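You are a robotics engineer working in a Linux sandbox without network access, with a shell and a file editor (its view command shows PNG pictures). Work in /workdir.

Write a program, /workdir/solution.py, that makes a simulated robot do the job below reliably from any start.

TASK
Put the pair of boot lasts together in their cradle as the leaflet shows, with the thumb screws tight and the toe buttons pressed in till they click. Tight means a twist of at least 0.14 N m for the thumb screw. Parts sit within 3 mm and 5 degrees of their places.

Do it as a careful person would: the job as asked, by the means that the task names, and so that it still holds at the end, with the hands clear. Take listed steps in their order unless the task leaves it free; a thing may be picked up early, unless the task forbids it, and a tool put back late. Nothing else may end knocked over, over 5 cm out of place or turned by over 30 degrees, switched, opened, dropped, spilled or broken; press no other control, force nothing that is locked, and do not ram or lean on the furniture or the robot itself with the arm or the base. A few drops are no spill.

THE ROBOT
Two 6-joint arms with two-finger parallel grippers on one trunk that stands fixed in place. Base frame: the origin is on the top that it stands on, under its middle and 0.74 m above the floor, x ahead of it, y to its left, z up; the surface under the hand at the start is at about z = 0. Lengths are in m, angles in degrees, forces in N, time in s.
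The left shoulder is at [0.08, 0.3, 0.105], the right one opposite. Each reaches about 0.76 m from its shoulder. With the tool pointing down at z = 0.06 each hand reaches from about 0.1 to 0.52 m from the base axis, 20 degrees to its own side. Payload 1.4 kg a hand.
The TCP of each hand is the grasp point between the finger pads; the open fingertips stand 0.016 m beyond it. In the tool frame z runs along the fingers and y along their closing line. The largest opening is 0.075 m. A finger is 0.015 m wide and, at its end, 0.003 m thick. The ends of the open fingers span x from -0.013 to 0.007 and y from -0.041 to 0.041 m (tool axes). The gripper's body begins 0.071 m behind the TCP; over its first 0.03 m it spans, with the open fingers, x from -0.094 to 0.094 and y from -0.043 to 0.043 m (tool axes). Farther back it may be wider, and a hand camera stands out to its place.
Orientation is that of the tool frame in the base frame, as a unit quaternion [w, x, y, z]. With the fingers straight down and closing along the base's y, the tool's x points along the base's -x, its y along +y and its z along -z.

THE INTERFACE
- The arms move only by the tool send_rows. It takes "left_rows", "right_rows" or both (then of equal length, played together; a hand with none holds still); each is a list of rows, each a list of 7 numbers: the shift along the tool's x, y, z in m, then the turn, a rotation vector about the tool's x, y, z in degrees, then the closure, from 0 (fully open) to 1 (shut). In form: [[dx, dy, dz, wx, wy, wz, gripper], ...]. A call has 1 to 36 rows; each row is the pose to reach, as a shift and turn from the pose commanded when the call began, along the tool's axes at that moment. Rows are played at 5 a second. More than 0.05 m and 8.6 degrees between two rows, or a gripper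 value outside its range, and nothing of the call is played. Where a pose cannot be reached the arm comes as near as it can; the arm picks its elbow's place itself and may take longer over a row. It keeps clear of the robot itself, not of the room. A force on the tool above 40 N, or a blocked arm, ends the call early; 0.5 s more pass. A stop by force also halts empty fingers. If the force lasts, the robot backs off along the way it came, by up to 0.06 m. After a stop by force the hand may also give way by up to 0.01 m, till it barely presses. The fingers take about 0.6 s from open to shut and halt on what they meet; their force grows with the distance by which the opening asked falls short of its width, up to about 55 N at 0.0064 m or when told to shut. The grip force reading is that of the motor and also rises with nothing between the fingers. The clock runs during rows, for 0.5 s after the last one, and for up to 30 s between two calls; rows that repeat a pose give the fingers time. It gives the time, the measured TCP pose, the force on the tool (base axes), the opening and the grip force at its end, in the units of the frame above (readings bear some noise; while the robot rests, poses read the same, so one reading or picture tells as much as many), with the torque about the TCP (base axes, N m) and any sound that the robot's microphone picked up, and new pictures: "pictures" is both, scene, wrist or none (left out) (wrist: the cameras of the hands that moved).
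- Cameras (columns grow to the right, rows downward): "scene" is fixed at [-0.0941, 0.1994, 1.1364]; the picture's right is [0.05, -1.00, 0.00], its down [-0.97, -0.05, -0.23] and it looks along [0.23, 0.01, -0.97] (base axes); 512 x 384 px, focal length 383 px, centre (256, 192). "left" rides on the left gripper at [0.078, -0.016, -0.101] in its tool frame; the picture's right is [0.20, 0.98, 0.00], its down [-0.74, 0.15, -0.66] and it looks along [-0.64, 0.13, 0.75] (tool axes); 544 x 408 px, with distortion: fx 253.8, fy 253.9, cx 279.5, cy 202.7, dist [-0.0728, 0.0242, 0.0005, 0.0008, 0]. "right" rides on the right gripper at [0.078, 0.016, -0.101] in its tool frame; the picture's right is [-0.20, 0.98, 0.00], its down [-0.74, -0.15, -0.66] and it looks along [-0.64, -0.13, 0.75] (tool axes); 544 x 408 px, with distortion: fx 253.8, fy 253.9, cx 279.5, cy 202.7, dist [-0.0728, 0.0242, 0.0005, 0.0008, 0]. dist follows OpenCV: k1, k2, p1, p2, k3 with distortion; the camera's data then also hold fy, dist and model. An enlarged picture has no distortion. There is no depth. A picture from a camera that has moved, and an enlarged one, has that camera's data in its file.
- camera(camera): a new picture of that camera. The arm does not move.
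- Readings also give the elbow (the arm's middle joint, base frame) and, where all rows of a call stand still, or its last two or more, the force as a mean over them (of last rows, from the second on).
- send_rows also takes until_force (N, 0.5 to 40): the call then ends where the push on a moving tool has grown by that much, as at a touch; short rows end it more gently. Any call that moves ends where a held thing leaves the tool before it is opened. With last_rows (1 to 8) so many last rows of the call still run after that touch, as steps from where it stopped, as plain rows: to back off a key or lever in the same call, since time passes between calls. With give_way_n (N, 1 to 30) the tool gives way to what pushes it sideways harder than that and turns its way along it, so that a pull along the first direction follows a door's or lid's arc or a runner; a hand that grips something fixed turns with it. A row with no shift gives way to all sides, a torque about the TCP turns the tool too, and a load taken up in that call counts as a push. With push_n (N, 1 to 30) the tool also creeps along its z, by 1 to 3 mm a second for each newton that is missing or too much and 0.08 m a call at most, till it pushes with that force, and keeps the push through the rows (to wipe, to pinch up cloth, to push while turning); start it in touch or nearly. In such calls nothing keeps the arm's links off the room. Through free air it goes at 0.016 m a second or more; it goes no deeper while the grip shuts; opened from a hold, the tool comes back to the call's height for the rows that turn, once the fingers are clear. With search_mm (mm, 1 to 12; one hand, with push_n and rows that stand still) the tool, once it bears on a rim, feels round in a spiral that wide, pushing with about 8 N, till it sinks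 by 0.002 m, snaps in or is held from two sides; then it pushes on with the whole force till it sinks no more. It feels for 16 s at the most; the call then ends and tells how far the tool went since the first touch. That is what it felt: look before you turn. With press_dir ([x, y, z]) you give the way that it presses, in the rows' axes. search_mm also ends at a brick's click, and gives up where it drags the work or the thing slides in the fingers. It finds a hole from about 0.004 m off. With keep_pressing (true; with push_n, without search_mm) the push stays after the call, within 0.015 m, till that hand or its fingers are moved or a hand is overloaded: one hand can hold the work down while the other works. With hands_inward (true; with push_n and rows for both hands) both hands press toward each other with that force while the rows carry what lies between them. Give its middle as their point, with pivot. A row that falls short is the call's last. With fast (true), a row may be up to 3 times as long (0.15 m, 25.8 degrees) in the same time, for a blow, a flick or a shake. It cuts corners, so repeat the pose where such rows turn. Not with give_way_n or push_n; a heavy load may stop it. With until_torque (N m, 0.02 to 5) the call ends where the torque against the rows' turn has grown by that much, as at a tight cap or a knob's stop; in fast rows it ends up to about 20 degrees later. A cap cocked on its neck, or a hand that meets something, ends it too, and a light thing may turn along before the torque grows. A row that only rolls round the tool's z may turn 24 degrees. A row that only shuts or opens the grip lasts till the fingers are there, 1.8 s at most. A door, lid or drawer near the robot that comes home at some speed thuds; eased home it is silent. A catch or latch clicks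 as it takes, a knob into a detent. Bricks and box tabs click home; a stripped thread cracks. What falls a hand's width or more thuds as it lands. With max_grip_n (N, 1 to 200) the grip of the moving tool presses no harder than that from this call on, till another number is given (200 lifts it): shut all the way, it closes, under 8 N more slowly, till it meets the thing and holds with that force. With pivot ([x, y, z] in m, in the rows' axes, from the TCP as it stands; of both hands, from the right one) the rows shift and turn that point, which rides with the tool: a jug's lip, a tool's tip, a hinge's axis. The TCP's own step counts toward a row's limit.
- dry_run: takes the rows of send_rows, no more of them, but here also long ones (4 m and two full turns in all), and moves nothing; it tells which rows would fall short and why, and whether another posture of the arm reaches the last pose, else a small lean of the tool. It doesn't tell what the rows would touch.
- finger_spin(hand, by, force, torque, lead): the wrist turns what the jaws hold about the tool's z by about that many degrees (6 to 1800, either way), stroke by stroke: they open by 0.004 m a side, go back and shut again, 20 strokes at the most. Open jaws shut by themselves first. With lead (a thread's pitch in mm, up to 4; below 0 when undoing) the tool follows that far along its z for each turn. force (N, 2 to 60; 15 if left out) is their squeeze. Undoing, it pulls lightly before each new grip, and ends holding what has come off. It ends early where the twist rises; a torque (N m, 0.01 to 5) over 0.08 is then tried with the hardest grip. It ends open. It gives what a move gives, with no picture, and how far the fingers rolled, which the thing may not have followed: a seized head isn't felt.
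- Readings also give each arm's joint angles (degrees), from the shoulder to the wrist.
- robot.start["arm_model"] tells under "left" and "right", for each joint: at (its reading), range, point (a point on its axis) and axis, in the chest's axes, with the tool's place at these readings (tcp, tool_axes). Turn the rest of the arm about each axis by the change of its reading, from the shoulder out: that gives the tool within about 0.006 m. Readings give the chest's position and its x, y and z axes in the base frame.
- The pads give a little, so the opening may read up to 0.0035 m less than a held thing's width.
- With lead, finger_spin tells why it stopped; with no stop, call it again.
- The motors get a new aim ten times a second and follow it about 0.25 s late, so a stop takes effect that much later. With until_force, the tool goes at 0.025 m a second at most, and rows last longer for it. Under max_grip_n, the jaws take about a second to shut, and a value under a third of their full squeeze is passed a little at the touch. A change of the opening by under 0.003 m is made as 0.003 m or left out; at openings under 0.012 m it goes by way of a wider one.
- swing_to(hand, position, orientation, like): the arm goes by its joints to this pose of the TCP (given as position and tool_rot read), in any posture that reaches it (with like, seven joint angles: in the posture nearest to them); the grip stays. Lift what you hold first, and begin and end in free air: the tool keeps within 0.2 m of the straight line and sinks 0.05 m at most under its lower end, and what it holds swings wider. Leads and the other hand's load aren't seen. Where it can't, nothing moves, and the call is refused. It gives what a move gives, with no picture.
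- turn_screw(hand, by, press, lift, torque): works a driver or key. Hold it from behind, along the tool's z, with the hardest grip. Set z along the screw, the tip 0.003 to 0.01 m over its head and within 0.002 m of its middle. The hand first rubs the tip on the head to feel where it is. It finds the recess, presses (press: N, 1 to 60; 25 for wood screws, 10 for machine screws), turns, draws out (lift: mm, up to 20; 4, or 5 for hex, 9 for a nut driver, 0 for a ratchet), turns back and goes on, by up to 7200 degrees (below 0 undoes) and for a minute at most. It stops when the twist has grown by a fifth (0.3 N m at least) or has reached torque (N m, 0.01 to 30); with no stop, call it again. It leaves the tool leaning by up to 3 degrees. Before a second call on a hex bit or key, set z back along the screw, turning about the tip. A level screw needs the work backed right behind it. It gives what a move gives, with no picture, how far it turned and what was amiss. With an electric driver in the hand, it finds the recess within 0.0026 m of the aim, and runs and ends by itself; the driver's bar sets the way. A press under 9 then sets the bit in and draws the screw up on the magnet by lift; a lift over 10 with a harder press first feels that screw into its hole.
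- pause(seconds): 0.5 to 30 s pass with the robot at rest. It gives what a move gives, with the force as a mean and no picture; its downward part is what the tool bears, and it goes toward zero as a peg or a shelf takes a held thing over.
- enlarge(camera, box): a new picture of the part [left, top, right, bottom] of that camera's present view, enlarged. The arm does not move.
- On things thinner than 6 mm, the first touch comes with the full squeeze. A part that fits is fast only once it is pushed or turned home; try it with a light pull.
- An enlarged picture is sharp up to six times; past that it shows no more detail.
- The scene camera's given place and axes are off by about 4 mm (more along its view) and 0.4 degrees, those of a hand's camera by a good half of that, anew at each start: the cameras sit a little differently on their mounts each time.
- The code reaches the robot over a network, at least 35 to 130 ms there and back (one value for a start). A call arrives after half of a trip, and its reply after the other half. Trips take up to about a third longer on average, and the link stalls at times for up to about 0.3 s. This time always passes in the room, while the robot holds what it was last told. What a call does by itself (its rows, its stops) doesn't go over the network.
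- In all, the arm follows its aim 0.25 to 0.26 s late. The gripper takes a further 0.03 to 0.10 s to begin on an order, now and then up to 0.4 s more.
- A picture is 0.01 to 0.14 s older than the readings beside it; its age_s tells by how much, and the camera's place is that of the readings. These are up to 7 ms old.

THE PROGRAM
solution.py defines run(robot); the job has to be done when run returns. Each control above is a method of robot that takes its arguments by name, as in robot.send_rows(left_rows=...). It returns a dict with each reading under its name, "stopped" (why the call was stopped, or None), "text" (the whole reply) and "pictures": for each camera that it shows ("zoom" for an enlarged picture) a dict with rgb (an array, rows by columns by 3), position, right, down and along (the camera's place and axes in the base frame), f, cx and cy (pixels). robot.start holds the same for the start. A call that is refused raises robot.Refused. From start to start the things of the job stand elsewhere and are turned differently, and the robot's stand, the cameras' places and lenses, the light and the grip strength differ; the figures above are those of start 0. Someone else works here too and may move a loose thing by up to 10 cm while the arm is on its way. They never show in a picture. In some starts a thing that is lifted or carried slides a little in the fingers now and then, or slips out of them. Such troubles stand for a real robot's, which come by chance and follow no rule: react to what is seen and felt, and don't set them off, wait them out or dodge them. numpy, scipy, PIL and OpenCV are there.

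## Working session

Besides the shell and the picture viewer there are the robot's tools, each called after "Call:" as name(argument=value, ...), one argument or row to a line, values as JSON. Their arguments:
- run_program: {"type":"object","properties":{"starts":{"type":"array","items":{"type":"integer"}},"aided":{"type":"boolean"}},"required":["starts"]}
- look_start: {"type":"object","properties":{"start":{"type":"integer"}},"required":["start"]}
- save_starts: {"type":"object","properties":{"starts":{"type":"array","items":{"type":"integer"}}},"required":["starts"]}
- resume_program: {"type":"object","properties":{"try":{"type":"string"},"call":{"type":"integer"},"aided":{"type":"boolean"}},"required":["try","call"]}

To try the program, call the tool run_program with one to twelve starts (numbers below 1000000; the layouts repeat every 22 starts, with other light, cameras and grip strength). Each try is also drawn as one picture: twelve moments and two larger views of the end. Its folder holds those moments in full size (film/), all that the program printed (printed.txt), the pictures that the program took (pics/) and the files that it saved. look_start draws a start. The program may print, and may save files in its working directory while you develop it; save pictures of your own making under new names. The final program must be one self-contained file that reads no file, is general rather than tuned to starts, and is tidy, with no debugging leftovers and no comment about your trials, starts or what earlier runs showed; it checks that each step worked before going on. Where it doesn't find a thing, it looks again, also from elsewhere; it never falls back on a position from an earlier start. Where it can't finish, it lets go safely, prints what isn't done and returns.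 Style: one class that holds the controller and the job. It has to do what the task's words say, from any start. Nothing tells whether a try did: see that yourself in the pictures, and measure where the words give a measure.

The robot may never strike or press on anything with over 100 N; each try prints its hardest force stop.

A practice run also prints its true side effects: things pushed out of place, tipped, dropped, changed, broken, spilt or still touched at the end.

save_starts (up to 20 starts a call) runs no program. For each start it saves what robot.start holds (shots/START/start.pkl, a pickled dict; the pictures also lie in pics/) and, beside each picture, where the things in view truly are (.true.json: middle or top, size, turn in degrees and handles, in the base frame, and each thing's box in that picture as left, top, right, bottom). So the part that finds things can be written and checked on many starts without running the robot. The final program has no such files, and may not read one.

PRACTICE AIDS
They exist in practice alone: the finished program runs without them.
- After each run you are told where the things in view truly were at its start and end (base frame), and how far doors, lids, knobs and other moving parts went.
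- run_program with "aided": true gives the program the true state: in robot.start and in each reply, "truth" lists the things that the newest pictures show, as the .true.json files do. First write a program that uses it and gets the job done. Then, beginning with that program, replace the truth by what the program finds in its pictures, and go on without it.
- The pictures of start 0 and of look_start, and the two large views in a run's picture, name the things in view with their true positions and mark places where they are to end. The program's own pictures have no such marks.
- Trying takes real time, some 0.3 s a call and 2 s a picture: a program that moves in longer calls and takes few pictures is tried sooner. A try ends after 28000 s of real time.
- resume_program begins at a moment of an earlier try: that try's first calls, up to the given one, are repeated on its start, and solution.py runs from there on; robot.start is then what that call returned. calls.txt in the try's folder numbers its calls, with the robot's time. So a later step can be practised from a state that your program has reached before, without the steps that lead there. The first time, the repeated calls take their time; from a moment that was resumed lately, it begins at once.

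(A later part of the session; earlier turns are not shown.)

```bash
cd /workdir; cat src/g_plan.py src/i_job.py
```

```text
    # ------------------------------------------------------------------------------- planning

    def last_frame(self, kind, side):
        """The frame of a last as its seated block of that kind has it, or else as the cradle has it."""
        for part in self.pair(kind):
            if part.side == side and part.seated:
                return part.pose @ shift(*np.negative(ORIGINS[kind]) * MM)
        return self.cradle.pose @ shift(*np.r_[HEEL_IN_CRADLE, POCKET_FLOOR] * [MM, -side * MM, MM]) @ turn(Z, 180)

    def seat(self, part):
        """Where a part belongs, given how the parts before it lie."""
        handling = HANDLING[part.kind]
        place, mark = (apply(self.last_frame(kind, part.side), np.array([[along * MM, 0, 0]]))[0]
                       for kind, along in (handling.by, handling.toward))
        heading = turn(Z, np.degrees(np.arctan2(place[1] - mark[1], place[0] - mark[0])))
        return shift(*place) @ heading @ shift(*np.subtract(ORIGINS[part.kind], (handling.by[1], 0, 0)) * MM)

    def stance_costs(self, arm, room, tools, hold, exact, rise):
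        """How awkward it is to have the tool at each pose, back from it and above it; infinite if it can't be.

        Up to the exact height the tool has to keep its direction; farther off it may lean.
        """
        flat = tools.reshape(-1, 4, 4)
        spheres = hand_spheres(arm.side, hold.opening * MM)
        needed = np.r_[leeway(spheres) - self.daring / 9, [0.011] * sum(map(len, ARM_SPHERES.values())), 0]
        spare, (slack, guard, roll) = np.where(flat[:, 2, 2] < -0.2, 99.0, -99), np.ones((3, len(flat)))
        for up, back in dict.fromkeys([(0, 0), (exact, 0), (rise, 0), (0, hold.back)]):
            live = np.flatnonzero((spare > 3) & (slack > 0))
            there = shift(0, 0, up * MM) @ flat[live] @ shift(0, 0, -back * MM)
            postures = self.postures(arm, self.leaned(arm, there) if up > exact or back else there)
            spare[live] = np.minimum(spare[live], self.within_limits(arm, postures))
            live, postures = live[spare[live] > 3], postures[spare[live] > 3]
            gaps = self.gaps(arm, postures, room, spheres) - needed
            roll[live] = np.maximum(roll[live], np.abs(postures[:, 4] - 90))
            slack[live], guard[live] = np.minimum(slack[live], gaps.min(1)), np.minimum(guard[live], gaps[:, -1])
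        costs = 1.5 * np.exp(-abs(slack) / 0.003) + 2 * np.exp(-abs(spare - 3) / 5) + 0.6 * (1 + flat[:, 2, 2])
        costs += 4 * ramp(guard, 2.5 * GUARD_DOUBT, 0) + 1.5 * ramp(roll, 35, 70)
        return np.where((spare > 3) & (slack > 0), costs, np.inf).reshape(tools.shape[:-2])

    def table_costs(self, arm, room, hold, poses, grasps):
        """The cost of taking or leaving a part in each pose with each grasp."""
        return self.stance_costs(arm, room, poses[..., None, :, :] @ grasps, hold, 0, LIFT)

    def seating_costs(self, arm, room, part, grasps):
        """The cost of seating a part in each of its attitudes with each grasp."""
        handling, (attitudes, dislikes) = HANDLING[part.kind], attitudes_of(part)
        low = handling.stages[-1][2] + handling.slack
        tools = (self.seat(part) @ shift(0, 0, low * MM) @ attitudes)[:, None] @ grasps
        costs = self.stance_costs(arm, room, tools, part.holds[0], *(handling.approach[i][2] - low for i in (-1, 0)))
        return costs + dislikes[:, None] + blindness(part, grasps)

    def spare_places(self, part, attitude, rest, dislike):
        """Poses in which a part may be let go on clear table, those in which it will rest, and their costs."""
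        free = self.clear[0] & ~footprint(self.standing_points(part))
        free = cv2.distanceTransform(free.astype(np.uint8), cv2.DIST_L2, 3) * CELL
        spots = PLACES[(free[cells_under(PLACES)] > 0.03) & (PLACES[:, 0] < 0.5) & (PLACES[:, 0] > 0.02)]
        upright = part.kind in PROFILES and rest[2, 2] == 1
        spots = (pose(position=spots)[:, None] @ turn(Z, [0] if upright else np.arange(0, 360, 15))).reshape(-1, 4, 4)
        spots = self.random.permutation(spots)[:8000]
        margins = free[cells_under(apply(spots @ rest, part.shape.sparse))].min(1)
        chosen = np.flatnonzero(margins > 0.015)[:120 if upright else 1200]
        spots, costs = spots[chosen], dislike + 2 * np.exp((0.015 - margins[chosen]) / 0.02)
        costs += 3 * ramp(spots[:, 0, 3], 0.15, 0) + norm((spots - self.world_pose(part))[:, :2, 3])
        return Record(places=spots @ lying(part, attitude, rest), rests=spots @ lying(part, rest, rest), costs=costs,
                      step=15 if upright else 180)

    def leavings(self, part):
        return (self.spare_places(part, turn(axis, tilt), turn(axis, rest), dislike)
                for axis, tilt, rest, dislike in LEAVINGS[part.kind])

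    def takes(self, arm, room, part, hold):
        """For each grasp of a hold: the cheapest way to turn it about the part as that lies now, and its cost."""
        spins = spins_of(part, part.pose[None], 15 if hold is part.holds[0] else 5)[0]
        costs = self.table_costs(arm, room, hold, spins, hold.grasps)
        extra = hold.dislikes + 0.7 * (arm is not self.busy) + 3 * (hold is not part.holds[0])
        return Record(arm=arm, hold=hold, costs=costs.min(0) + extra, extra=extra,
                      grasps=inverse(part.pose) @ spins[costs.argmin(0)] @ hold.grasps)

    def plan(self, part, aside=False):
        """The next move of a part: an arm, a grasp, and a place to set it down, or none if it goes to its seat.

        A part that no grasp can take straight to its seat is set down where one can. Gives None if it can't be had.
        """
        now, later = ({arm.name: self.room(arm, without=part, parked=True, later=when) for arm in self.arms}
                      for when in (False, aside))
        options, moves = [self.takes(arm, now[arm.name], part, part.holds[0]) for arm in self.arms], []
        for option in options:
            option.seating = self.seating_costs(option.arm, later[option.arm.name], part, option.hold.grasps).min(0)
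            costs = option.costs + option.seating + np.where(aside, np.inf, 0)
            moves.append(Record(cost=costs.min(), arm=option.arm, hold=option.hold, leaving=None,
                                grasp=option.grasps[costs.argmin()]))
        others = [self.takes(arm, now[arm.name], part, hold) for arm in self.arms for hold in part.holds[1:]
                  if min(option.costs.min() for option in options) > 4 or min(move.cost for move in moves) > 14]
        for count, leaving in enumerate(self.leavings(part)):
            if min(move.cost for move in moves) > (14 if count else 6):
                moves += self.detours(part, leaving, now, options + others, later, options)
        if min(move.cost for move in moves) > HOPELESS and part.kind in BLOCKS and part.pose[2, 2] < 0.7:
            releases = np.array([lying(part, turn(axis, tilt), np.eye(4)) for axis, tilt, *_ in LEAVINGS[part.kind]])
            for option in options + others:
                merits = steepness(option, releases)
                option.seating = np.where(merits > 0, 10 - 8 * merits, np.inf)
            leaving = self.spare_places(part, *[pose(part.pose[:3, :3])] * 2, 0)
            moves += self.detours(part, leaving, now, options + others, now, options + others)
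        move = min(moves, key=lambda move: move.cost)
        return move if np.isfinite(move.cost) else None

    def detours(self, part, leaving, now, firsts, later, seconds):
        """For each first option the best move that sets a part down, counting in the best second one from there."""
        def usable(option, costs, places):
            merits = steepness(option, spins_of(part, places[:1], leaving.step)[0])
            return sorted(np.flatnonzero((merits > 0) & np.isfinite(costs)), key=lambda i: costs[i] - 2 * merits[i])[:12]

        def through(option, costs, places, rooms):
            arm, hold, cheapest = option.arm, option.hold, usable(option, costs, places)
            table, spins = np.full((len(places), len(costs)), np.inf), spins_of(part, places, leaving.step)
            table[:, cheapest] = self.table_costs(arm, rooms[arm.name], hold, spins, hold.grasps[cheapest]).min(1)
            return table + costs

        firsts = [option for option in firsts if len(leaving.places) and usable(option, option.costs, leaving.places)]
        if not firsts:
            return []
        onward = np.min([through(option, option.seating + option.extra, leaving.rests, later).min(1)
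                         for option in seconds], 0)
        moves = []
        for option in sorted(firsts, key=lambda option: option.costs.min())[:6]:
            costs = through(option, option.costs, leaving.places, now)
            costs += (1 + leaving.costs + np.minimum(onward, HOPELESS))[:, None]
            place, grasp = np.unravel_index(costs.argmin(), costs.shape)
            moves.append(Record(cost=costs.min(), arm=option.arm, hold=option.hold, grasp=option.grasps[grasp],
                                leaving=Record(places=leaving.places[[place]], rests=leaving.rests[[place]], costs=[0])))
        return moves

    # ------------------------------------------------------------------------------- the job

    def find(self, part):
        """Search for a missing part, first round where it was last seen."""
        distances = norm(PLACES[:, :2] - (self.cradle.pose[:3, 3] if part.last_seen is None else part.last_seen)[:2])
        self.unsearched = np.maximum(self.unsearched, ramp(distances, 0.2, 0.12) * (part.last_seen is not None))
        self.dismissed = []
        likely = ramp(distances, 0.65, 0.45) if part.last_seen is None else 0.02 + ramp(distances, 0.2, 0.1)
        self.search(likely, lambda: part.pose is not None)
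        return part.pose is not None

    def look_round(self, part):
        """Look from close by at whatever seems to hem a part in."""
        spot = part.pose[:3, 3].copy()
        near = norm(CELLS[..., :2] - spot[:2]) < 0.13
        arm = min(self.arms, key=lambda arm: norm(shoulder(arm.side) - spot) + 0.1 * (arm is not self.busy))
        self.employ(arm)
        self.scan(arm, layers(ROOM_LEVELS)[:, near].reshape(-1, 3), lambda: 0.02 + ~self.clear[:, near].ravel(), 4,
                  around=spot)

    def next_move(self, part, aside):
        """Plan a move. If none is good, look closer, and then allow for the map making small things too tall."""
        self.clutter, self.daring = None, 0.0
        move = self.plan(part, aside)
        if move is None or move.cost > 14:
            self.look_round(part)
            for self.daring in DARING:
                self.clutter = None
                move = self.plan(part, aside) if part.pose is not None else None
                if move and move.cost < HOPELESS:
                    break
        if move and (move.arm is not self.busy or move.arm.sightings < 2):
            self.employ(move.arm)
            move = self.plan(part, aside) if part.pose is not None else None
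        return move

    def carry_out(self, move, part):
        """Make one move with a part: to its seat if that can be done, else to a better place on the table."""
        arm = move.arm
        self.employ(arm)
        source = part.pose
        if source is None or not self.pick(arm, part, move.grasp, move.hold):
            return
        self.inspect(arm, part)
        self.log('in hand', to_twist(move.grasp @ part.pose) / np.r_[[MM] * 3, [DEGREE] * 3])
        if move.leaving:
            self.set_down(arm, part, move.leaving)
        elif self.insert(arm, part) or part.pose is None and part.kind != 'instep' and norm(
                (part.last_seen - self.seat(part)[:3, 3])[:2]) < 8 * MM:
            self.check_seated(arm, part)
        self.put_away(arm)
        if self.still_held(arm):
            self.set_down(arm, part, Record(places=source[None], rests=source[None], costs=[0]))

    def put_away(self, arm):
        """Set down on clear table whatever a hand still holds."""
        for height in (0, 4, 10):
            for leaving in self.leavings(arm.held) if self.still_held(arm) else []:
                leaving.places = shift(0, 0, height * MM) @ leaving.places
                self.set_down(arm, arm.held, leaving)
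                if not self.still_held(arm):
                    return
                arm.barred = []

    def in_the_way(self, part):
        """Whether a small part lies on the cradle, or so near it that the lasts would hem it in."""
        outside = (np.abs(apply(inverse(self.cradle.pose) @ part.pose, part.shape.points)[:, :2]) - PLATE * MM).max(1)
        if part.kind in BLOCKS or part.seated or outside.min() > 0.06:
            return False
        rooms = [self.room(arm, without=part, parked=True, later=True) for arm in self.arms]
        return outside.min() < 0.005 or all(self.takes(arm, room, part, part.holds[0]).costs.min() > 6
                                            for arm, room in zip(self.arms, rooms))

    def bring(self, part, there, aside=False):
        """Move a part till it is there, finding it again whenever it is lost."""
        patience = 5 if aside else 12
        while not part.holder and (part.pose is not None or self.find(part)):
            if there():
                return True
            move = self.next_move(part, aside) if patience > 0 else None
            self.log('move', part.name, move and (move.arm.name, round(move.cost, 1), move.leaving and round(np.arccos(move.leaving.places[0, 2, 2]) / DEGREE), move.hold.opening, self.daring))
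            if move:
                self.carry_out(move, part)
            elif part.pose is not None or patience <= 0:
                break
            patience -= 6 if move and move.cost > HOPELESS else 1
        return False

    def complete(self, part):
        """Seat a part, after clearing the cradle for it, and fasten it if it is a screw or a button."""
        self.latched = False
        for _ in range(3):
            for arm in self.arms:
                arm.barred = []
                self.put_away(arm)
            if any(arm.held for arm in self.arms):
                return
            for other in self.parts if part.kind in BLOCKS else []:
                if other.pose is not None and self.in_the_way(other):
                    self.bring(other, lambda: not self.in_the_way(other), aside=True)
            for _ in range(3):
                if not part.done and self.bring(part, lambda: part.seated):
                    part.done = {'screw': self.tighten, 'button': self.press}.get(part.kind, bool)(part)
                if not part.seated:
                    break
            if part.done or part.pose is None:
                return

    def begin(self):
        """Raise the arms and look the table over; false if there is no cradle."""
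        for arm in self.arms:
            self.wake(arm)
        if not self.find_cradle():
            return False
        self.search(ramp(np.abs(PLACES[:, 1] - self.cradle.pose[1, 3]), 0.65, 0.45),
                    lambda: not self.missing(COLOURS), 1)
        self.surveyed = True
        return True

    def review(self):
        """Look the work over once more: a last that has left its pocket counts as not done."""
        for side in SIDES.values():
            self.loosen_last(side, (8, 3, 2), 1)
        marks = np.concatenate([apply(self.seat(part), part.shape.sparse[:12]) for part in self.parts])
        self.scan(self.busy, marks, lambda: np.ones(len(marks)), 3)
        for fore in self.pair('fore'):
            self.log('review', fore.name, fore.seated and (fore.pose - self.seat(fore))[:3, 3] / MM)
            if fore.seated and norm((fore.pose - self.seat(fore))[:3, 3]) > 6 * MM:
                fore.seated = fore.done = False

    def assemble(self):
        """Go through the leaflet's steps; a part waits till the blocks under it are in."""
        for index, part in enumerate(self.parts):
            under = [other for other in self.parts[:index] if other.side == part.side and other.kind in BLOCKS]
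            if not part.done and all(other.done for other in under):
                try:
                    self.complete(part)
                except self.robot.Refused:
                    self.resync(self.busy)
                self.log('DONE' if part.done else 'FAILED', part.name)

    def finish(self):
        """Let go of anything that is still held, as low as it will go, and take the hands clear."""
        for arm in self.arms:
            self.put_away(arm)
            if self.still_held(arm):
                height = apply(self.world_pose(arm.held), arm.held.shape.points)[:, 2].min()
                self.steer(arm, shift(0, 0, -height) @ self.tool(arm), learn=0, until_force=6)
                self.let_go(arm)
        for arm in self.arms:
            self.park(arm)

    def work(self):
        if self.begin():
            for _ in range(2):
                self.assemble()
            self.review()
        self.finish()
        undone = [f'{part.name} ({"not fastened" if part.seated else "not in place"})'
                  for part in self.parts if not part.done]
        print('Not done: ' + ', '.join(undone) if undone else 'Both lasts are assembled in the cradle.')


def run(robot):
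    LastAssembler(robot).work()
```

```bash
cd /workdir; cat src/h_handle.py
```

```text
    # ------------------------------------------------------------------------------- taking and leaving

    def inspect(self, arm, part, others=(), marks=np.zeros((0, 3))):
        """Measure a part closely, together with other things and marks near it; false if it doesn't show."""
        def enlarged():
            points = np.r_[apply(self.world_pose(part), part.shape.sparse), marks]
            close = self.zoom(view, points) if part.kind in PROFILES else None
            return close is not None and part.name in self.track(close, [part, *others])

        view = self.observe(arm)
        seen = part.pose is not None and (enlarged() or part.name in view.seen)
        if not seen and part.pose is not None:
            if part.holder and part.kind != 'button':
                self.unsettle(part, 10)
            fit = self.measure(view, part, 3 if part.holder else 7, 7)
            seen = self.convincing(view, part, fit) and fit.share > 0.5
            if seen:
                self.loosen(part, 5, 1 if part.holder and part.kind == 'button' else 7)
                self.absorb(view, part, fit)
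                enlarged()
        return seen and part.pose is not None

    def miss(self, arm, goal, points):
        """How far points given in the tool frame are from where the goal puts them; height counts for less."""
        return norm((apply(self.tool(arm), points) - apply(goal, points)) * [1, 1, 0.6]).max()

    def settle(self, arm, goal, points, tolerance, tries=3):
        """Steer to a pose, and again till the readings tell that the points have got there."""
        for _ in range(tries):
            if self.miss(arm, goal, points) > tolerance and not self.steer(arm, goal):
                return False
        return self.miss(arm, goal, points) < 5 * MM

    def reach(self, arm, goal, then):
        """Travel to a tool pose, leaning where the arm needs that, if the tool can go on from there to another."""
        postures = self.postures(arm, blend(self.leaned(arm, goal[None])[0], then, np.linspace(0, 1, 5)))
        return self.travel(arm, postures[0], onward=postures[1:])

    def withdraw(self, arm, back=0.0, up=0.0):
        """Move the tool back along its fingers or straight up by so many millimetres."""
        goal = shift(0, 0, up * MM) @ self.tool(arm) @ shift(0, 0, -back * MM)
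        return self.steer(arm, self.leaned(arm, goal[None]), 0.07, 0.4)

    def shun(self, arm, tool):
        """Keep later plans away from a tool pose that has failed."""
        arm.barred += [q for q in self.postures(arm, tool[None]) if np.isfinite(q).all()]

    def lose(self, part):
        """Give up what was known of a part's place, except where to begin the search."""
        if part.pose is not None:
            part.last_seen = self.world_pose(part)[:3, 3]
        if part.holder:
            part.holder.held = None
        part.pose, part.holder, part.seated, part.done, self.views = None, None, False, False, []

    def approach(self, arm, part, grasp, hold):
        """Bring the fingers by sight to a grasp on a part; false if they can't or the part isn't where it was."""
        thought = part.pose
        self.set_opening(arm, min(arm.opening, hold.opening * MM))
        if not self.reach(arm, part.pose @ grasp @ shift(0, 0, -hold.back * MM), part.pose @ grasp):
            self.shun(arm, thought @ grasp)
            return False
        self.set_opening(arm, hold.opening * MM)
        if not part.seated:
            self.loosen(part, (1.5, 1.5, 0.2), (0.1, 0.1, 2))
        seen = self.inspect(arm, part)
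        if not seen and part.pose is not None and self.withdraw(arm, up=LIFT):
            seen = self.inspect(arm, part)
            self.withdraw(arm, up=-LIFT * seen)
        if not seen:
            self.shun(arm, thought @ grasp)
            self.lose(part)
            return False
        if norm(apply(part.pose, part.shape.sparse) - apply(thought, part.shape.sparse)).max() > 0.008:
            return False
        if self.steer(arm, self.leaned(arm, (part.pose @ grasp @ shift(0, 0, -0.02))[None])):
            self.inspect(arm, part)
            tolerance = (1.5 if part.kind in BLOCKS else 0.9) * MM
            if part.pose is not None and self.settle(arm, part.pose @ grasp, np.array([[0, 0, 0.014]]), tolerance):
                return True
        self.shun(arm, thought @ grasp)
        self.withdraw(arm, hold.back)
        return False

    def pick(self, arm, part, grasp, hold):
        """Take a part and lift it; false if the fingers didn't get it."""
        if not self.approach(arm, part, grasp, hold):
            return False
        held = inverse(self.tool(arm)) @ part.pose
        self.set_opening(arm, 0.0)
        self.log('closed', part.name, arm.opening, to_twist(grasp @ held))
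        if arm.opening < (EMPTY if part.kind in BLOCKS else 0.6 * hold.width * MM):
            self.set_opening(arm, hold.opening * MM)
            self.withdraw(arm, hold.back)
            self.lose(part)
            return False
        if part.kind in PROFILES and hold.across:
            squared = from_twist(np.r_[0, 0, 0, np.cross([0, held[1, 2], 0], held[:3, 2])]) @ held
            self.put(part, pose(squared[:3, :3], held[:3, 3] * [1, 0, 1]), (1.2, 0.4, 1.2), (1, 2, 1), arm)
        else:
            self.put(part, held, 2, 2.5, arm)
        arm.held, arm.hold, part.seated, self.latched = part, hold, False, False
        self.withdraw(arm, up=LIFT)
        return self.still_held(arm)

    def still_held(self, arm):
        """Whether the fingers still feel the part that they took; if not, it has to be found again."""
        if arm.held and arm.opening < EMPTY:
            self.log('slipped', arm.held.name, self.world_pose(arm.held)[:3, 3])
            self.lose(arm.held)
        return arm.held is not None

    def let_go(self, arm):
        """Ease off, open the fingers round the held part and draw them back; if a rim hems them in, rise first."""
        part, shut = arm.held, arm.opening
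        place = self.world_pose(part)
        self.steer(arm, self.tool(arm), learn=0)
        self.set_opening(arm, arm.hold.opening * MM)
        for _ in range(4):
            if arm.opening < min(shut + 5 * MM, (arm.hold.opening - 2) * MM):
                self.log('hemmed', arm.opening)
                self.set_opening(arm, 0.0)
                self.steer(arm, shift(0, 0, 2 * MM) @ self.tool(arm), learn=0)
                self.set_opening(arm, arm.hold.opening * MM)
        arm.held = None
        self.put(part, place, 1.5, 2)
        self.withdraw(arm, arm.hold.back, 6 * (part.kind in PROFILES))

    def carry(self, arm, goals, above, costs):
        """Carry the held part over the cheapest of some poses that can be reached; gives its index or None."""
        for _ in range(6):
            if not self.still_held(arm):
                break
            for self.daring in [daring for daring in DARING if daring >= self.daring]:
                self.clutter = None
                prices = costs(self.room(arm), inverse(arm.held.pose)[None])[:, 0]
                if np.isfinite(prices).any():
                    break
            else:
                break
            tool = goals[prices.argmin()] @ inverse(arm.held.pose)
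            if self.reach(arm, shift(*above) @ tool, tool):
                return prices.argmin()
            if self.still_held(arm):
                self.shun(arm, tool)
        return None

    def set_down(self, arm, part, leaving):
        """Leave the held part on the table, at whichever of some places is best."""
        spins = spins_of(part, leaving.places[:200], 7.5)
        poses, dislikes = spins.reshape(-1, 4, 4), np.repeat(leaving.costs[:200], spins.shape[1])[:, None]
        chosen = self.carry(arm, poses, (0, 0, LIFT * MM),
                            lambda room, grasps: self.table_costs(arm, room, arm.hold, poses, grasps) + dislikes)
        if chosen is None:
            return
        place = poses[chosen]
        self.unsettle(part, 3)
        self.inspect(arm, part)
        for height in (7, 0.5):
            if self.still_held(arm):
                self.steer(arm, shift(0, 0, height * MM) @ place @ inverse(part.pose), learn=0.6 * (height > 1))
        if self.still_held(arm):
            self.let_go(arm)
            level_place = shift(*part.pose[:2, 3], place[2, 3]) @ pose(place[:3, :3])
            self.put(part, level_place, (2, 2, 0.3), (0.2, 0.2, 3) if part.kind in BLOCKS else (1, 1, 8))
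            stays = np.allclose(leaving.places, leaving.rests) and (part.kind in PROFILES or place[2, 2] > 0.99)
            if not stays or not self.inspect(arm, part):
                self.lose(part)
                self.observe(arm)

    # ------------------------------------------------------------------------------- fitting

    def beneath(self, part):
        """The cradle and the seated blocks of the last that a part belongs to."""
        return [self.cradle] + [other for other in self.parts if other.seated and other.side == part.side
                                and other.kind in BLOCKS and other is not part]

    def insert(self, arm, part):
        """Carry the held part to its seat, aim it by sight, lower it in and let go; false if it hasn't gone in."""
        handling, attitudes = HANDLING[part.kind], attitudes_of(part)[0]

        def goal(offset):
            return self.seat(part) @ shift(*(offset + aside) * MM) @ attitudes[chosen] @ inverse(part.pose)

        low, aside = np.add(handling.stages[-1], (0, 0, handling.slack)) * MM, np.zeros(3)
        chosen = self.carry(arm, self.seat(part) @ shift(*low) @ attitudes,
                            self.seat(part)[:3, :3] @ (np.multiply(handling.approach[0], MM) - low),
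                            lambda room, grasps: self.seating_costs(arm, room, part, grasps))
        if chosen is None:
            return False
        for attempt in range(7):
            aside = (attempt > 1) * 1.2 * turn(Z, 100 * attempt - 110)[:3, 0]
            self.unsettle(part, 6 if attempt and part.kind != 'button' else 1.5)
            if not self.aim(arm, part, goal, handling.approach[1:] * (attempt == 0) + handling.approach[-1:] * 2):
                break
            if self.lower(arm, part, goal, feel=attempt > 0 and part.kind == 'button'):
                self.let_go(arm)
                return True
            if not self.still_held(arm) or not self.steer(arm, goal(handling.approach[-1]), learn=0):
                break
        if self.still_held(arm):
            self.shun(arm, goal(handling.stages[-1]))
            self.steer(arm, self.leaned(arm, goal(handling.approach[0])[None]))
        return False

    def aim(self, arm, part, goal, offsets):
        """Bring the held part by sight to these offsets from its seat; false if it is lost or the arm falls short."""
        handling, bottom = HANDLING[part.kind], part.shape.sparse[:, 2].min()
        foot = part.shape.sparse[part.shape.sparse[:, 2] < bottom + 0.005]
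        mouth = circle(0, 0, bottom / MM + handling.depth, 14) * MM
        self.loosen_last(part.side, (0.6, 0.6, 0.1), (0.1, 0.1, 0.3))
        for block in self.beneath(part)[1:]:
            if block.kind in (handling.by[0], handling.toward[0]):
                self.loosen(block, (0.3, 0.3, 0.05), (0.05, 0.05, 0.2))
        for offset in offsets:
            if self.still_held(arm):
                seen = self.inspect(arm, part, self.beneath(part), apply(self.seat(part), mouth))
            if not self.still_held(arm):
                return False
            self.log('aim', part.name, seen, round(self.miss(arm, goal(offset), apply(part.pose, foot)) / MM, 1), [n[0] + n.split()[-1][0] for n in self.views[-1].seen] if self.views else '')
            if not self.settle(arm, goal(offset), apply(part.pose, foot), 0.7 * MM):
                return False
        return self.still_held(arm)

    def lower(self, arm, part, goal, feel):
        """Lower the held part stage by stage, feeling round for the hole if need be; false where it stays above."""
        handling = HANDLING[part.kind]

        def lag(lead=0.0):
            heights = np.stack([self.tool(arm), goal(offset)]) @ part.pose @ [lead, 0, 0, 1]
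            return (heights[0, 2] - heights[1, 2]) / MM + min(offset[2], 0) - 25 * lead

        for offset in handling.stages:
            self.steer(arm, goal(offset), 0.025, 0)
            if self.still_held(arm) and handling.slack < lag() < handling.slack + 3.5:
                self.steer(arm, goal(np.subtract(offset, (0, 0, lag() + 1))), 0.025, 0)
            if feel and self.still_held(arm) and lag() > handling.slack:
                self.log('feel')
                self.push_down(arm, 8, 5, search_mm=3)
                if self.still_held(arm):
                    self.steer(arm, goal(offset), 0.025, 0)
            entering = part.kind == 'heel' and offset is handling.stages[1]
            if entering and self.still_held(arm):
                self.unsettle(part, 3)
                self.inspect(arm, part, self.beneath(part))
            if not self.still_held(arm):
                return False
            self.log('stage', offset, to_twist(inverse(self.seat(part)) @ self.world_pose(part)) / np.r_[[MM] * 3, [DEGREE] * 3])
            if lag(0.06 * entering) > handling.slack:
                return False
        return True

    def push_down(self, arm, force, rows, **options):
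        """Press straight down with a force, and ease off again."""
        reply = self.send(arm, np.stack([arm.command] * rows), push_n=force, press_dir=(-arm.command[2, :3]).tolist(),
                          **options)
        self.log('pushed', force, reply.get('heard'), self.tool(arm)[:3, 3] / MM, reply[arm.name + '_wrist_force'])
        self.resync(arm)
        return reply

    def lean_of(self, view, button):
        """The best fitting of the poses that a button can have in its socket: upright, or leaning on the rim."""
        seat = self.seat(button)
        leaning = turn(Z, np.arange(0, 360, 30)) @ shift(3.7 * MM, 0, 0) @ turn(Y, 43) @ shift(0, 0, 3.5 * MM)
        places = [seat, *seat @ leaning]
        view = self.zoom(view, apply(seat, 1.6 * button.shape.sparse)) or view
        fits = [self.try_at(view, button, place, 0.7, 1.5 if place is seat else 4) for place in places]
        scores = [(fit.matched - 0.3).sum() / np.sqrt(fit.count) if fit else -9 for fit in fits]
        self.log('lean', np.array(scores))
        return places[np.argmax(scores + 0.5 * (np.arange(len(scores)) == 0))]

    def in_seat(self, part):
        off, block = inverse(self.seat(part)) @ part.pose, part.kind in BLOCKS
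        return (norm(off[:2, 3]) < 3 * MM and off[2, 3] < (2.5 + 1.5 * HANDLING[part.kind].proud + (not block)) * MM
                and off[2, 2] > np.cos((2.5 if block else 12) * DEGREE))

    def check_seated(self, arm, part):
        """Look, if need be from a second place, whether a part that was let go lies in its seat."""
        released = self.seat(part) if part.pose is None else part.pose
        for again in (False, True):
            if again and not self.withdraw(arm, up=LIFT):
                break
            if part.kind == 'button':
                self.put(part, self.seat(part), 1, 2)
                self.put(part, self.lean_of(self.photograph(arm), part), 1, 3)
            elif part.kind in PROFILES:
                self.put(part, self.seat(part) @ shift(0, 0, HANDLING[part.kind].proud * MM), (0.7, 0.7, 3), 2)
            else:
                part.seated = flush = part.kind == 'instep'
                self.put(part, level(released, self.seat(part)[2, 3]), 0.8 if flush else 1.5, 0.4 if flush else 1.2)
            seen = self.inspect(arm, part, self.beneath(part))
            self.log('seated?', part.name, seen and to_twist(inverse(self.seat(part)) @ part.pose) / np.r_[[MM] * 3, [DEGREE] * 3])
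            part.seated = seen and self.in_seat(part)
            if part.seated:
                break
        if not seen:
            self.lose(part)
        elif part.seated and part.kind in BLOCKS:
            self.put(part, level(part.pose, self.seat(part)[2, 3]), (0.7, 0.7, 0.2), (0.15, 0.15, 0.7))

    # ------------------------------------------------------------------------------- fastening

    def stances(self, part, spot, leans, hold):
        """Grasps round a seated part that have it at a spot in the tool frame: by arm, lean and clockwise heading."""
        self.put(part, pose(position=part.pose[:3, 3]), (0.7, 0.7, 1), 1)
        grasps = turn(Z, np.arange(0, -360, -10)) @ DOWN @ turn(Y, leans)[:, None] @ shift(*np.negative(spot) * MM)
        costs = [self.stance_costs(arm, self.room(arm, without=part, parked=True), part.pose @ grasps, hold, 0, 0)
                 + 0.7 * (arm is not self.busy) for arm in self.arms]
        return grasps, np.array(costs) + np.abs(leans)[:, None] / 15

    def stands_proud(self, arm, part):
        """By how many millimetres a seated turned part is seen to stand above its final place; NaN if unseen."""
        self.put(part, self.seat(part) @ shift(0, 0, HANDLING[part.kind].proud / 2 * MM), (0.7, 0.7, 2), 1.5)
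        if not self.inspect(arm, part, self.beneath(part)):
            return np.nan
        self.log('proud', part.name, (part.pose[:3, 3] - self.seat(part)[:3, 3]) / MM)
        return (part.pose[2, 3] - self.seat(part)[2, 3]) / MM

    def widest_sweep(self, screw, hold):
        """The arm that can turn a seated screw farthest in one stroke and the grasps along that stroke, or None."""
        grasps, costs = self.stances(screw, (1, 0, 13), np.array([0, -8, 8, -16, 16, -24, 24]), hold)
        headings = (np.arange(36)[:, None] + np.arange(23)) % 36
        worst = np.maximum.accumulate(costs[:, :, headings], -1)
        merits = np.log(np.arange(23) + 0.01) - 0.15 * worst
        arm, lean, first, steps = np.unravel_index(merits.argmax(), merits.shape)
        return (self.arms[arm], grasps[lean, headings[first, :steps + 1]]) if steps >= 4 else None

    def swivel(self, arm, screw, grasps, speed, sink=0.0, **options):
        """Turn the hand about a screw through a series of grasps, going down by so much on the way."""
        if len(grasps) < 2:
            return {'complete': True, 'stopped': None}
        tools = shift(0, 0, np.linspace(0, -sink, len(grasps))) @ pose(position=screw.pose[:3, 3]) @ grasps
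        postures = self.postures(arm, tools)
        if np.isnan(postures).any():
            return {'complete': False, 'stopped': None}
        return self.follow(arm, [postures], speed, 0 if options else 0.6, **options)

    def turn_down(self, arm, screw, grasps, hold):
        """Turn a screw stroke by stroke: quickly and lightly till it binds, then twice slowly up to the twist."""
        here, bound, turned, pads = len(grasps) // 2, 0, 0, np.array([[0, 0, 0.013]])
        while turned < 3000:
            firm = bound or turned > 2200
            first = max(0, here - 5) if firm else 0
            if not self.swivel(arm, screw, grasps[first:here + 1][::-1], 0.2)['complete']:
                return False
            if turned < 500 or firm:
                self.loosen(screw, (0.3, 0.3, 0.5), 0.1)
                self.inspect(arm, screw, self.beneath(screw))
            self.settle(arm, pose(position=screw.pose[:3, 3]) @ grasps[first], pads, 1.5 * MM)
            self.set_opening(arm, 0.0, max_grip_n=200 if firm else 15)
            gripped, stroke = arm.opening > 0.015, grasps[first:first + 6] if firm else grasps
            reply = gripped and self.swivel(arm, screw, stroke, 0.01 if firm else 0.2, len(stroke) * PITCH / 20 * MM,
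                                            until_torque=TWIST if firm else 0.08)
            here = norm(rotation_vector(inverse(pose(position=screw.pose[:3, 3]) @ grasps) @ self.tool(arm))).argmin()
            self.log('stroke', firm, turned, here - first, arm.opening, reply and (reply['stopped'], reply[arm.name + '_wrist_torque'], reply[arm.name + '_wrist_force']), (self.tool(arm) @ [0, 0, 0.013, 1] - screw.pose[:, 3])[:3] / MM, (screw.pose - self.seat(screw))[2, 3] / MM)
            self.set_opening(arm, hold.opening * MM, max_grip_n=200)
            held_back = gripped and 'torque' in (reply['stopped'] or '')
            if not held_back and not (gripped and reply['complete']):
                return False
            bound, turned = held_back * (max(bound, firm) + 1), turned + 10 * max(here - first, 3)
            if bound == 3:
                return True
            sunk = screw.pose[2, 3] - (here - first) * PITCH / 36 * MM
            screw.pose[2, 3] = max(sunk, self.seat(screw)[2, 3])
        return False

    def tighten(self, screw):
        """Turn a seated screw down by its head; true if it has stood the twist and its head is seen to be down."""
        hold = Record(opening=32, back=35)
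        sweep = self.widest_sweep(screw, hold)
        if sweep is None:
            return False
        arm, grasps = sweep
        self.employ(arm)
        self.log('over', screw.name, arm.name, len(grasps))
        if not screw.seated or not self.approach(arm, screw, grasps[len(grasps) // 2], hold):
            return False
        tight = self.turn_down(arm, screw, grasps, hold)
        self.withdraw(arm, hold.back)
        return not self.stands_proud(arm, screw) > 3 and tight

    def press(self, button):
        """Press a seated button with the shut fingertips, harder each time, till it clicks."""
        hold = Record(opening=0, back=35)
        grasps, costs = self.stances(button, (1.5, 0, 25), np.array([0, -8, 8, -16, 16, -24, 24]), hold)
        arm, *best = np.unravel_index(costs.argmin(), costs.shape)
        arm = self.arms[arm]
        if self.latched or np.isinf(costs.min()):
            return self.latched
        self.employ(arm)
        self.log('over', button.name, arm.name, costs.min())
        if not button.seated or not self.approach(arm, button, grasps[tuple(best)], hold):
            return False
        for force in PUSHES:
            if not self.latched:
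                self.push_down(arm, force, 12)
        self.withdraw(arm, hold.back)
        self.check_seated(arm, button)
        return self.latched and button.seated
```

Call:
run_program(
  starts=[0,3,4,8],
  aided=true,
)

```text
start 0: the program ran to its end; ended at 666 s after 463 calls; force stops 0; side effects: none; picture: runs/032_start0/film.png
truly, at the start (base frame, m): left forepart middle [0.074, 0.127, 0.031], turned -10.0 degrees; left heel part middle [0.362, 0.082, 0.049], turned -168.0 degrees; left instep block middle [0.532, -0.03, 0.024], turned -150.0 degrees; steel thimble middle [0.12, -0.083, 0.021], turned -118.0 degrees; right forepart middle [0.093, 0.451, 0.031], turned 162.0 degrees; right heel part middle [0.398, 0.465, 0.049], turned -177.0 degrees; right instep block middle [0.47, 0.619, 0.024], turned 145.0 degrees; steel thimble middle [0.295, 0.252, 0.026], turned 95.0 degrees; thumb screw middle [0.417, 0.2, 0.016], turned -149.0 degrees; thumb screw middle [0.24, 0.66, 0.008], turned 4.0 degrees; brass size insert middle [0.385, -0.235, 0.008], turned -90.0 degrees; thumb nut middle [0.468, -0.218, 0.027], turned 90.0 degrees; black tread block middle [0.301, -0.235, 0.01], turned -97.0 degrees; guide pin middle [0.468, -0.158, 0.027], turned 90.0 degrees; black tread block middle [0.386, -0.151, 0.01], turned -101.0 degrees; blue mould frame middle [0.418, -0.45, 0.016], turned -90.0 degrees
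truly, at the end (base frame, m): left forepart middle [0.277, 0.222, 0.036], turned -180.0 degrees; left heel part middle [0.401, 0.218, 0.054], turned 179.0 degrees; left instep block middle [0.496, 0.034, 0.026], turned -173.0 degrees; steel thimble middle [0.12, -0.083, 0.021], turned -118.0 degrees; right forepart middle [0.277, 0.338, 0.036], turned 180.0 degrees; right heel part middle [0.481, 0.583, 0.027], turned 138.0 degrees; right instep block middle [0.548, 0.651, 0.024], turned 165.0 degrees; steel thimble middle [0.203, 0.069, 0.021], turned 50.0 degrees; thumb screw middle [0.235, 0.497, 0.008], turned 60.0 degrees; thumb screw middle [0.24, 0.66, 0.008], turned 4.0 degrees; blue toe button middle [0.135, 0.015, 0.007], turned 12.0 degrees; thumb nut middle [0.468, -0.218, 0.027], turned 90.0 degrees; brass size insert middle [0.385, -0.235, 0.008], turned -90.0 degrees; leaflet middle [0.593, 0.272, 0.133], turned -92.0 degrees; black tread block middle [0.386, -0.151, 0.01], turned -101.0 degrees; orange tread block middle [0.296, -0.159, 0.01], turned -41.0 degrees
Not done: right heel (not in place), left instep (not in place), right instep (not in place), left screw (not in place), right screw (not in place), left thimble (not in place), right thimble (not in place), left button (not in place), right button (not in place)

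start 3: the program ran to its end; ended at 1185 s after 712 calls; force stops 0; side effects: last heel r was dropped, not set down; last block r was dropped, not set down; last block l was dropped, not set down; picture: runs/032_start3/film.png
truly, at the start (base frame, m): left forepart middle [0.202, 0.03, 0.031], turned -177.0 degrees; left heel part middle [0.367, 0.036, 0.049], turned -177.0 degrees; left instep block middle [0.392, -0.06, 0.024], turned -174.0 degrees; steel thimble middle [0.124, 0.187, 0.021], turned -165.0 degrees; right forepart middle [0.054, 0.485, 0.031], turned -157.0 degrees; right heel part middle [0.302, 0.415, 0.049], turned -179.0 degrees; right instep block middle [0.349, 0.571, 0.024], turned -157.0 degrees; steel thimble middle [0.128, 0.257, 0.021], turned 18.0 degrees; thumb screw middle [0.054, 0.096, 0.007], turned 145.0 degrees; red toe button middle [0.29, -0.13, 0.007], turned -118.0 degrees; thumb screw middle [0.45, 0.508, 0.008], turned 106.0 degrees; thumb nut middle [0.418, -0.268, 0.027], turned 90.0 degrees; brass size insert middle [0.335, -0.285, 0.008], turned -90.0 degrees; guide pin middle [0.418, -0.208, 0.027], turned 90.0 degrees; leaflet middle [0.547, 0.23, 0.133], turned -90.0 degrees; black tread block middle [0.336, -0.201, 0.01], turned -101.0 degrees
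truly, at the end (base frame, m): left forepart middle [0.227, 0.171, 0.036], turned 180.0 degrees; left heel part middle [0.351, 0.168, 0.054], turned -180.0 degrees; left instep block middle [0.29, 0.169, 0.079], turned -179.0 degrees; steel thimble middle [0.124, 0.187, 0.021], turned -165.0 degrees; right forepart middle [0.227, 0.287, 0.036], turned -180.0 degrees; right heel part middle [0.352, 0.292, 0.054], turned -179.0 degrees; right instep block middle [0.29, 0.289, 0.079], turned 179.0 degrees; steel thimble middle [0.38, -0.162, 0.021], turned -123.0 degrees; thumb screw middle [0.054, 0.096, 0.007], turned 145.0 degrees; thumb screw middle [0.45, 0.508, 0.008], turned 106.0 degrees; leaflet middle [0.547, 0.23, 0.133], turned -90.0 degrees; guide pin middle [0.418, -0.208, 0.027], turned 90.0 degrees; thumb nut middle [0.418, -0.268, 0.027], turned 90.0 degrees; black tread block middle [0.336, -0.201, 0.01], turned -101.0 degrees; brass size insert middle [0.335, -0.285, 0.008], turned -90.0 degrees; black tread block middle [0.251, -0.285, 0.01], turned -97.0 degrees
STOP 428  stopped in row 5 (left hand): the held thing left the tool; the commanded pose is now the measured one []
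STOP 658  stopped in row 21 (left hand): the held thing left the tool; the commanded pose is now the measured one []
STOP 671  stopped in row 7 (left hand): the held thing left the tool; the commanded pose is now the measured one []
blocks done

start 4: the simulator could not run this start; take another

start 8: the program ran to its end; ended at 946 s after 625 calls; force stops 0; side effects: last block l was dropped, not set down; last block r was dropped, not set down; picture: runs/032_start8/film.png
truly, at the start (base frame, m): left forepart middle [0.232, 0.102, 0.031], turned 40.0 degrees; left heel part middle [0.417, 0.086, 0.049], turned -177.0 degrees; left instep block middle [0.436, -0.065, 0.024], turned 176.0 degrees; steel thimble middle [0.391, 0.15, 0.021], turned -2.0 degrees; right forepart middle [0.195, 0.475, 0.031], turned 26.0 degrees; right heel part middle [0.414, 0.467, 0.049], turned 174.0 degrees; right instep block middle [0.498, 0.579, 0.024], turned -178.0 degrees; steel thimble middle [0.139, 0.671, 0.021], turned -114.0 degrees; thumb screw middle [0.235, 0.236, 0.015], turned 174.0 degrees; red toe button middle [0.322, -0.126, 0.007], turned -113.0 degrees; blue toe button middle [0.332, 0.282, 0.019], turned 152.0 degrees; brass size insert middle [0.385, -0.235, 0.008], turned -90.0 degrees; thumb nut middle [0.468, -0.218, 0.027], turned 90.0 degrees; black tread block middle [0.301, -0.235, 0.01], turned -97.0 degrees; guide pin middle [0.468, -0.158, 0.027], turned 90.0 degrees; blue mould frame middle [0.418, -0.45, 0.016], turned -90.0 degrees
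truly, at the end (base frame, m): left forepart middle [0.277, 0.222, 0.036], turned 180.0 degrees; left heel part middle [0.401, 0.218, 0.054], turned -180.0 degrees; left instep block middle [0.34, 0.221, 0.079], turned -179.0 degrees; steel thimble middle [0.496, 0.017, 0.021], turned 51.0 degrees; right forepart middle [0.276, 0.338, 0.036], turned 180.0 degrees; right heel part middle [0.4, 0.342, 0.054], turned 180.0 degrees; right instep block middle [0.339, 0.34, 0.079], turned 180.0 degrees; steel thimble middle [0.139, 0.671, 0.021], turned -114.0 degrees; thumb screw middle [0.135, -0.108, 0.008], turned 142.0 degrees; red toe button middle [0.322, -0.126, 0.007], turned -113.0 degrees; thumb screw middle [0.388, 0.612, 0.008], turned 173.0 degrees; blue toe button middle [0.161, -0.009, 0.007], turned 0.0 degrees; leaflet middle [0.6, 0.279, 0.133], turned -91.0 degrees; thumb nut middle [0.468, -0.218, 0.027], turned 90.0 degrees; guide pin middle [0.468, -0.158, 0.027], turned 90.0 degrees; brass size insert middle [0.385, -0.235, 0.008], turned -90.0 degrees
STOP 304  stopped in row 6 (left hand): the held thing left the tool; the commanded pose is now the measured one []
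STOP 509  stopped in row 6 (left hand): the held thing left the tool; the commanded pose is now the measured one []
blocks done
```

```bash
cd /workdir/dev; cat l.sh; X='aim|stage' W=170 ./l.sh 032_start0 | head -120
```

```text
#!/bin/bash
# l.sh run [from [to]] : condensed log
awk -v a=${2:-0} -v b=${3:-99999} '$1+0>=a && $1+0<=b' /workdir/runs/$1/lines.txt | grep -v ' ~ ' | grep -v 'None 0$' | grep -Ev "${X:-^$}" | cut -c1-${W:-120}
8 instep ((r 0.41) (r 0.4))
9 left screw None [0.45 0.22 0.01] 0.67 2
10 right button None [0.30 0.34 0.01] 0.73 4
13 fore ((r 0.85) (l 0.55))
13 instep ((r 0.4))
14 left thimble hollow [0.31 0.25 0.04] 0.72 1
18 fore ((l 0.83))
20 left button None [0.28 -0.13 0.01] 0.56 1
23 instep ((r 0.2))
24 right screw None [0.23 0.66 0.01] 0.68 2
27 heel ((l 0.93) (l 0.93) (r 0.54))
27 instep ((r 0.58) (l 0.47))
27 instep ((r 0.77) (l 0.6))
27 instep ((r 0.58) (l 0.47))
30 instep ((l 0.96) (r 0.63))
31 right thimble hollow [0.13 -0.08 0.04] 0.75 1
43 heel ((r 0.86) (l 0.45))
43 move left screw (left 6.8 82 34 0)
54 closed left screw 0.0206 [0.0005 0.0007 -0.0001 -0.0036 -0.0014 -0.0002]
57 in hand [0.78 -0.01 -0.38 0.31 0.28 -0.01]
68 move left thimble (left 2.1 0 33 0)
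78 closed left thimble 0.0187 [0.0002 -0.0003 -0.0004 -0.0010 -0.0030 0.0005]
81 in hand [0.21 -0.17 -0.69 -0.82 -0.09 0.03]
92 move right button (left 8.6 90 24 0)
103 closed right button 0.0139 [0.0007 0.0005 0.0002 0.0036 0.0030 0.0009]
106 in hand [0.3 0.5 -1.6 -0.1 0.6 0.0]
117 move left fore (left 0.9 None 42 0)
125 closed left fore 0.0253 [0.0005 -0.0006 0.0008 -0.0109 0.0022 -0.0022]
127 in hand [-0.55 -0.20 1.24 -0.50 0.41 -0.10]
144 seated? left fore [0.80 -0.02 0.08 0.36 0.02 0.01]
144 snap left fore t 252
144 DONE left fore
144 move right fore (left 0.3 None 42 0)
147 reg 1 0.657 16.6 [1.6 -3.2 -0.9 -0.1 -0.4 -0.3]
149 reg 1 0.51 7.76 [-2.0 -2.7 1.9 -0.4 -0.0 -0.2]
151 closed right fore 0.0253 [-0.0001 -0.0002 -0.0009 -0.0066 0.0053 0.0040]
153 in hand [-0.08 -0.40 -0.64 -0.60 0.44 -0.13]
156 reg 1 0.62 36.2 [-2.3 2.1 -0.3 0.1 -0.6 -0.7]
172 seated? right fore [0.33 -0.01 0.53 0.02 -0.28 -0.27]
172 snap right fore t 283
172 DONE right fore
172 move left heel (left 0.9 None 75 0)
180 closed left heel 0.0587 [0.0006 -0.0006 -0.0008 -0.0022 0.0049 -0.0013]
182 in hand [0.73 -0.02 0.94 -0.29 0.27 -0.07]
185 DROP left heel 5 8
186 slipped left heel [0.42 0.22 0.09]
187 seated? left heel False
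189 fallen? [0.46 0.15 0.01] 1
189 seated? left heel False
192 fallen? [0.38 0.19 0.01] 1
195 fallen? [0.38 0.18 0.06] 2
195     [0.85 0.82] [-0.01 0.13 -0.99] [352.9 150.3 8.4] 1.23
195 move left heel (left 1.4 None 75 0)
204 closed left heel 0.0585 [0.0003 0.0000 -0.0004 0.0020 -0.0022 0.0015]
206 in hand [-0.07 0.27 -0.41 0.14 -0.14 0.13]
209 DROP left heel 4 10
210 slipped left heel [0.41 0.18 0.10]
213 reg 1 0.693 26 [-0.14 1.29 0.28 -0.43 -0.36 -0.34]
213 fallen? [0.36 0.10 0.01] 1
213 fallen? [0.43 0.14 0.01] 1
213 fallen? [0.46 0.06 0.03] 1
216 reg 1 0.672 30.6 [-0.2 -0.4 -1.5 -0.9 -0.4 -0.3]
216 fallen? [0.39 0.13 0.03] 2
216     [0.91 0.95] [0.05 0.07 -1.00] [413.5 118.8 6.3] 1.78
216 move left heel (left 1.3 None 75 0)
224 closed left heel 0.059 [0.0001 -0.0006 0.0011 -0.0001 -0.0001 0.0033]
226 in hand [-0.0 0.3 1.6 0.2 0.1 0.3]
247 seated? left heel [0.02 0.66 -0.67 0.02 -0.16 -0.18]
247 snap left heel t 377
247 DONE left heel
247 move right heel (left 0.8 None 75 0)
254 closed right heel 0.0585 [0.0002 0.0004 -0.0007 -0.0009 0.0017 -0.0023]
256 in hand [0.66 -0.03 -0.23 -0.05 -0.20 -0.11]
259 DROP right heel 3 8
260 slipped right heel [0.43 0.38 0.09]
263 fallen? [0.34 0.47 0.03] 1
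263 fallen? [0.41 0.52 0.06] 1
266 fallen? [0.35 0.49 0.06] 2
266     [0.92 0.85] [-0.09 -0.98 0.16] [395.5 461.3 36.4] 0.513
266     [0.51 0.64] [-0.48 -0.87 0.13] [400.6 462.3 48.9] 13.2
266     [0.91 0.54] [-0.23 -0.96 -0.16] [399.0 457.0 31.1] 20.3
266 move right heel (left 12.1 20 64 0)
274 closed right heel 0.05 [-0.0003 0.0001 -0.0002 -0.0015 0.0007 -0.0014]
276 in hand [0.27 -0.11 -0.09 -0.20 0.47 0.12]
285 fallen? [0.47 0.55 0.01] 1
285 fallen? [0.50 0.63 0.06] 1
285 fallen? [0.55 0.56 0.03] 1
289 fallen? [0.49 0.55 0.01] 2
289     [0.79 0.92] [-0.10 -0.99 0.05] [463.5 544.3 33.8] 3.89
301 move right heel None
310 fallen? [0.54 0.65 0.01] 1
310 fallen? [0.62 0.64 0.01] 1
310 instep ((r 0.76) (l 0.54))
313 move right heel None
325 move right heel None
325 snap right heel t 485
325 FAILED right heel
325 move left instep (left 5.8 None 72 0)
335 closed left instep 0.0515 [-0.0002 0.0001 -0.0014 -0.0005 0.0019 -0.0015]
337 in hand [2.4 3.4 -3.4 3.8 -0.5 -1.9]
340 DROP left instep 5 19
341 slipped left instep [0.49 0.02 0.30]
344 fallen? [0.49 0.07 0.08] 1
344 instep ((l 0.67) (r 0.49))
356 move left instep None
368 move left instep None
380 move left instep None
380 snap left instep t 559
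380 FAILED left instep
392 move right heel None
404 move right heel None
416 move right heel None
416 snap right heel t 610
416 FAILED right heel
428 move left instep None
440 move left instep None
452 move left instep None
452 snap left instep t 651
452 FAILED left instep
461 review left fore [-0.89 -0.08 1.49]
```

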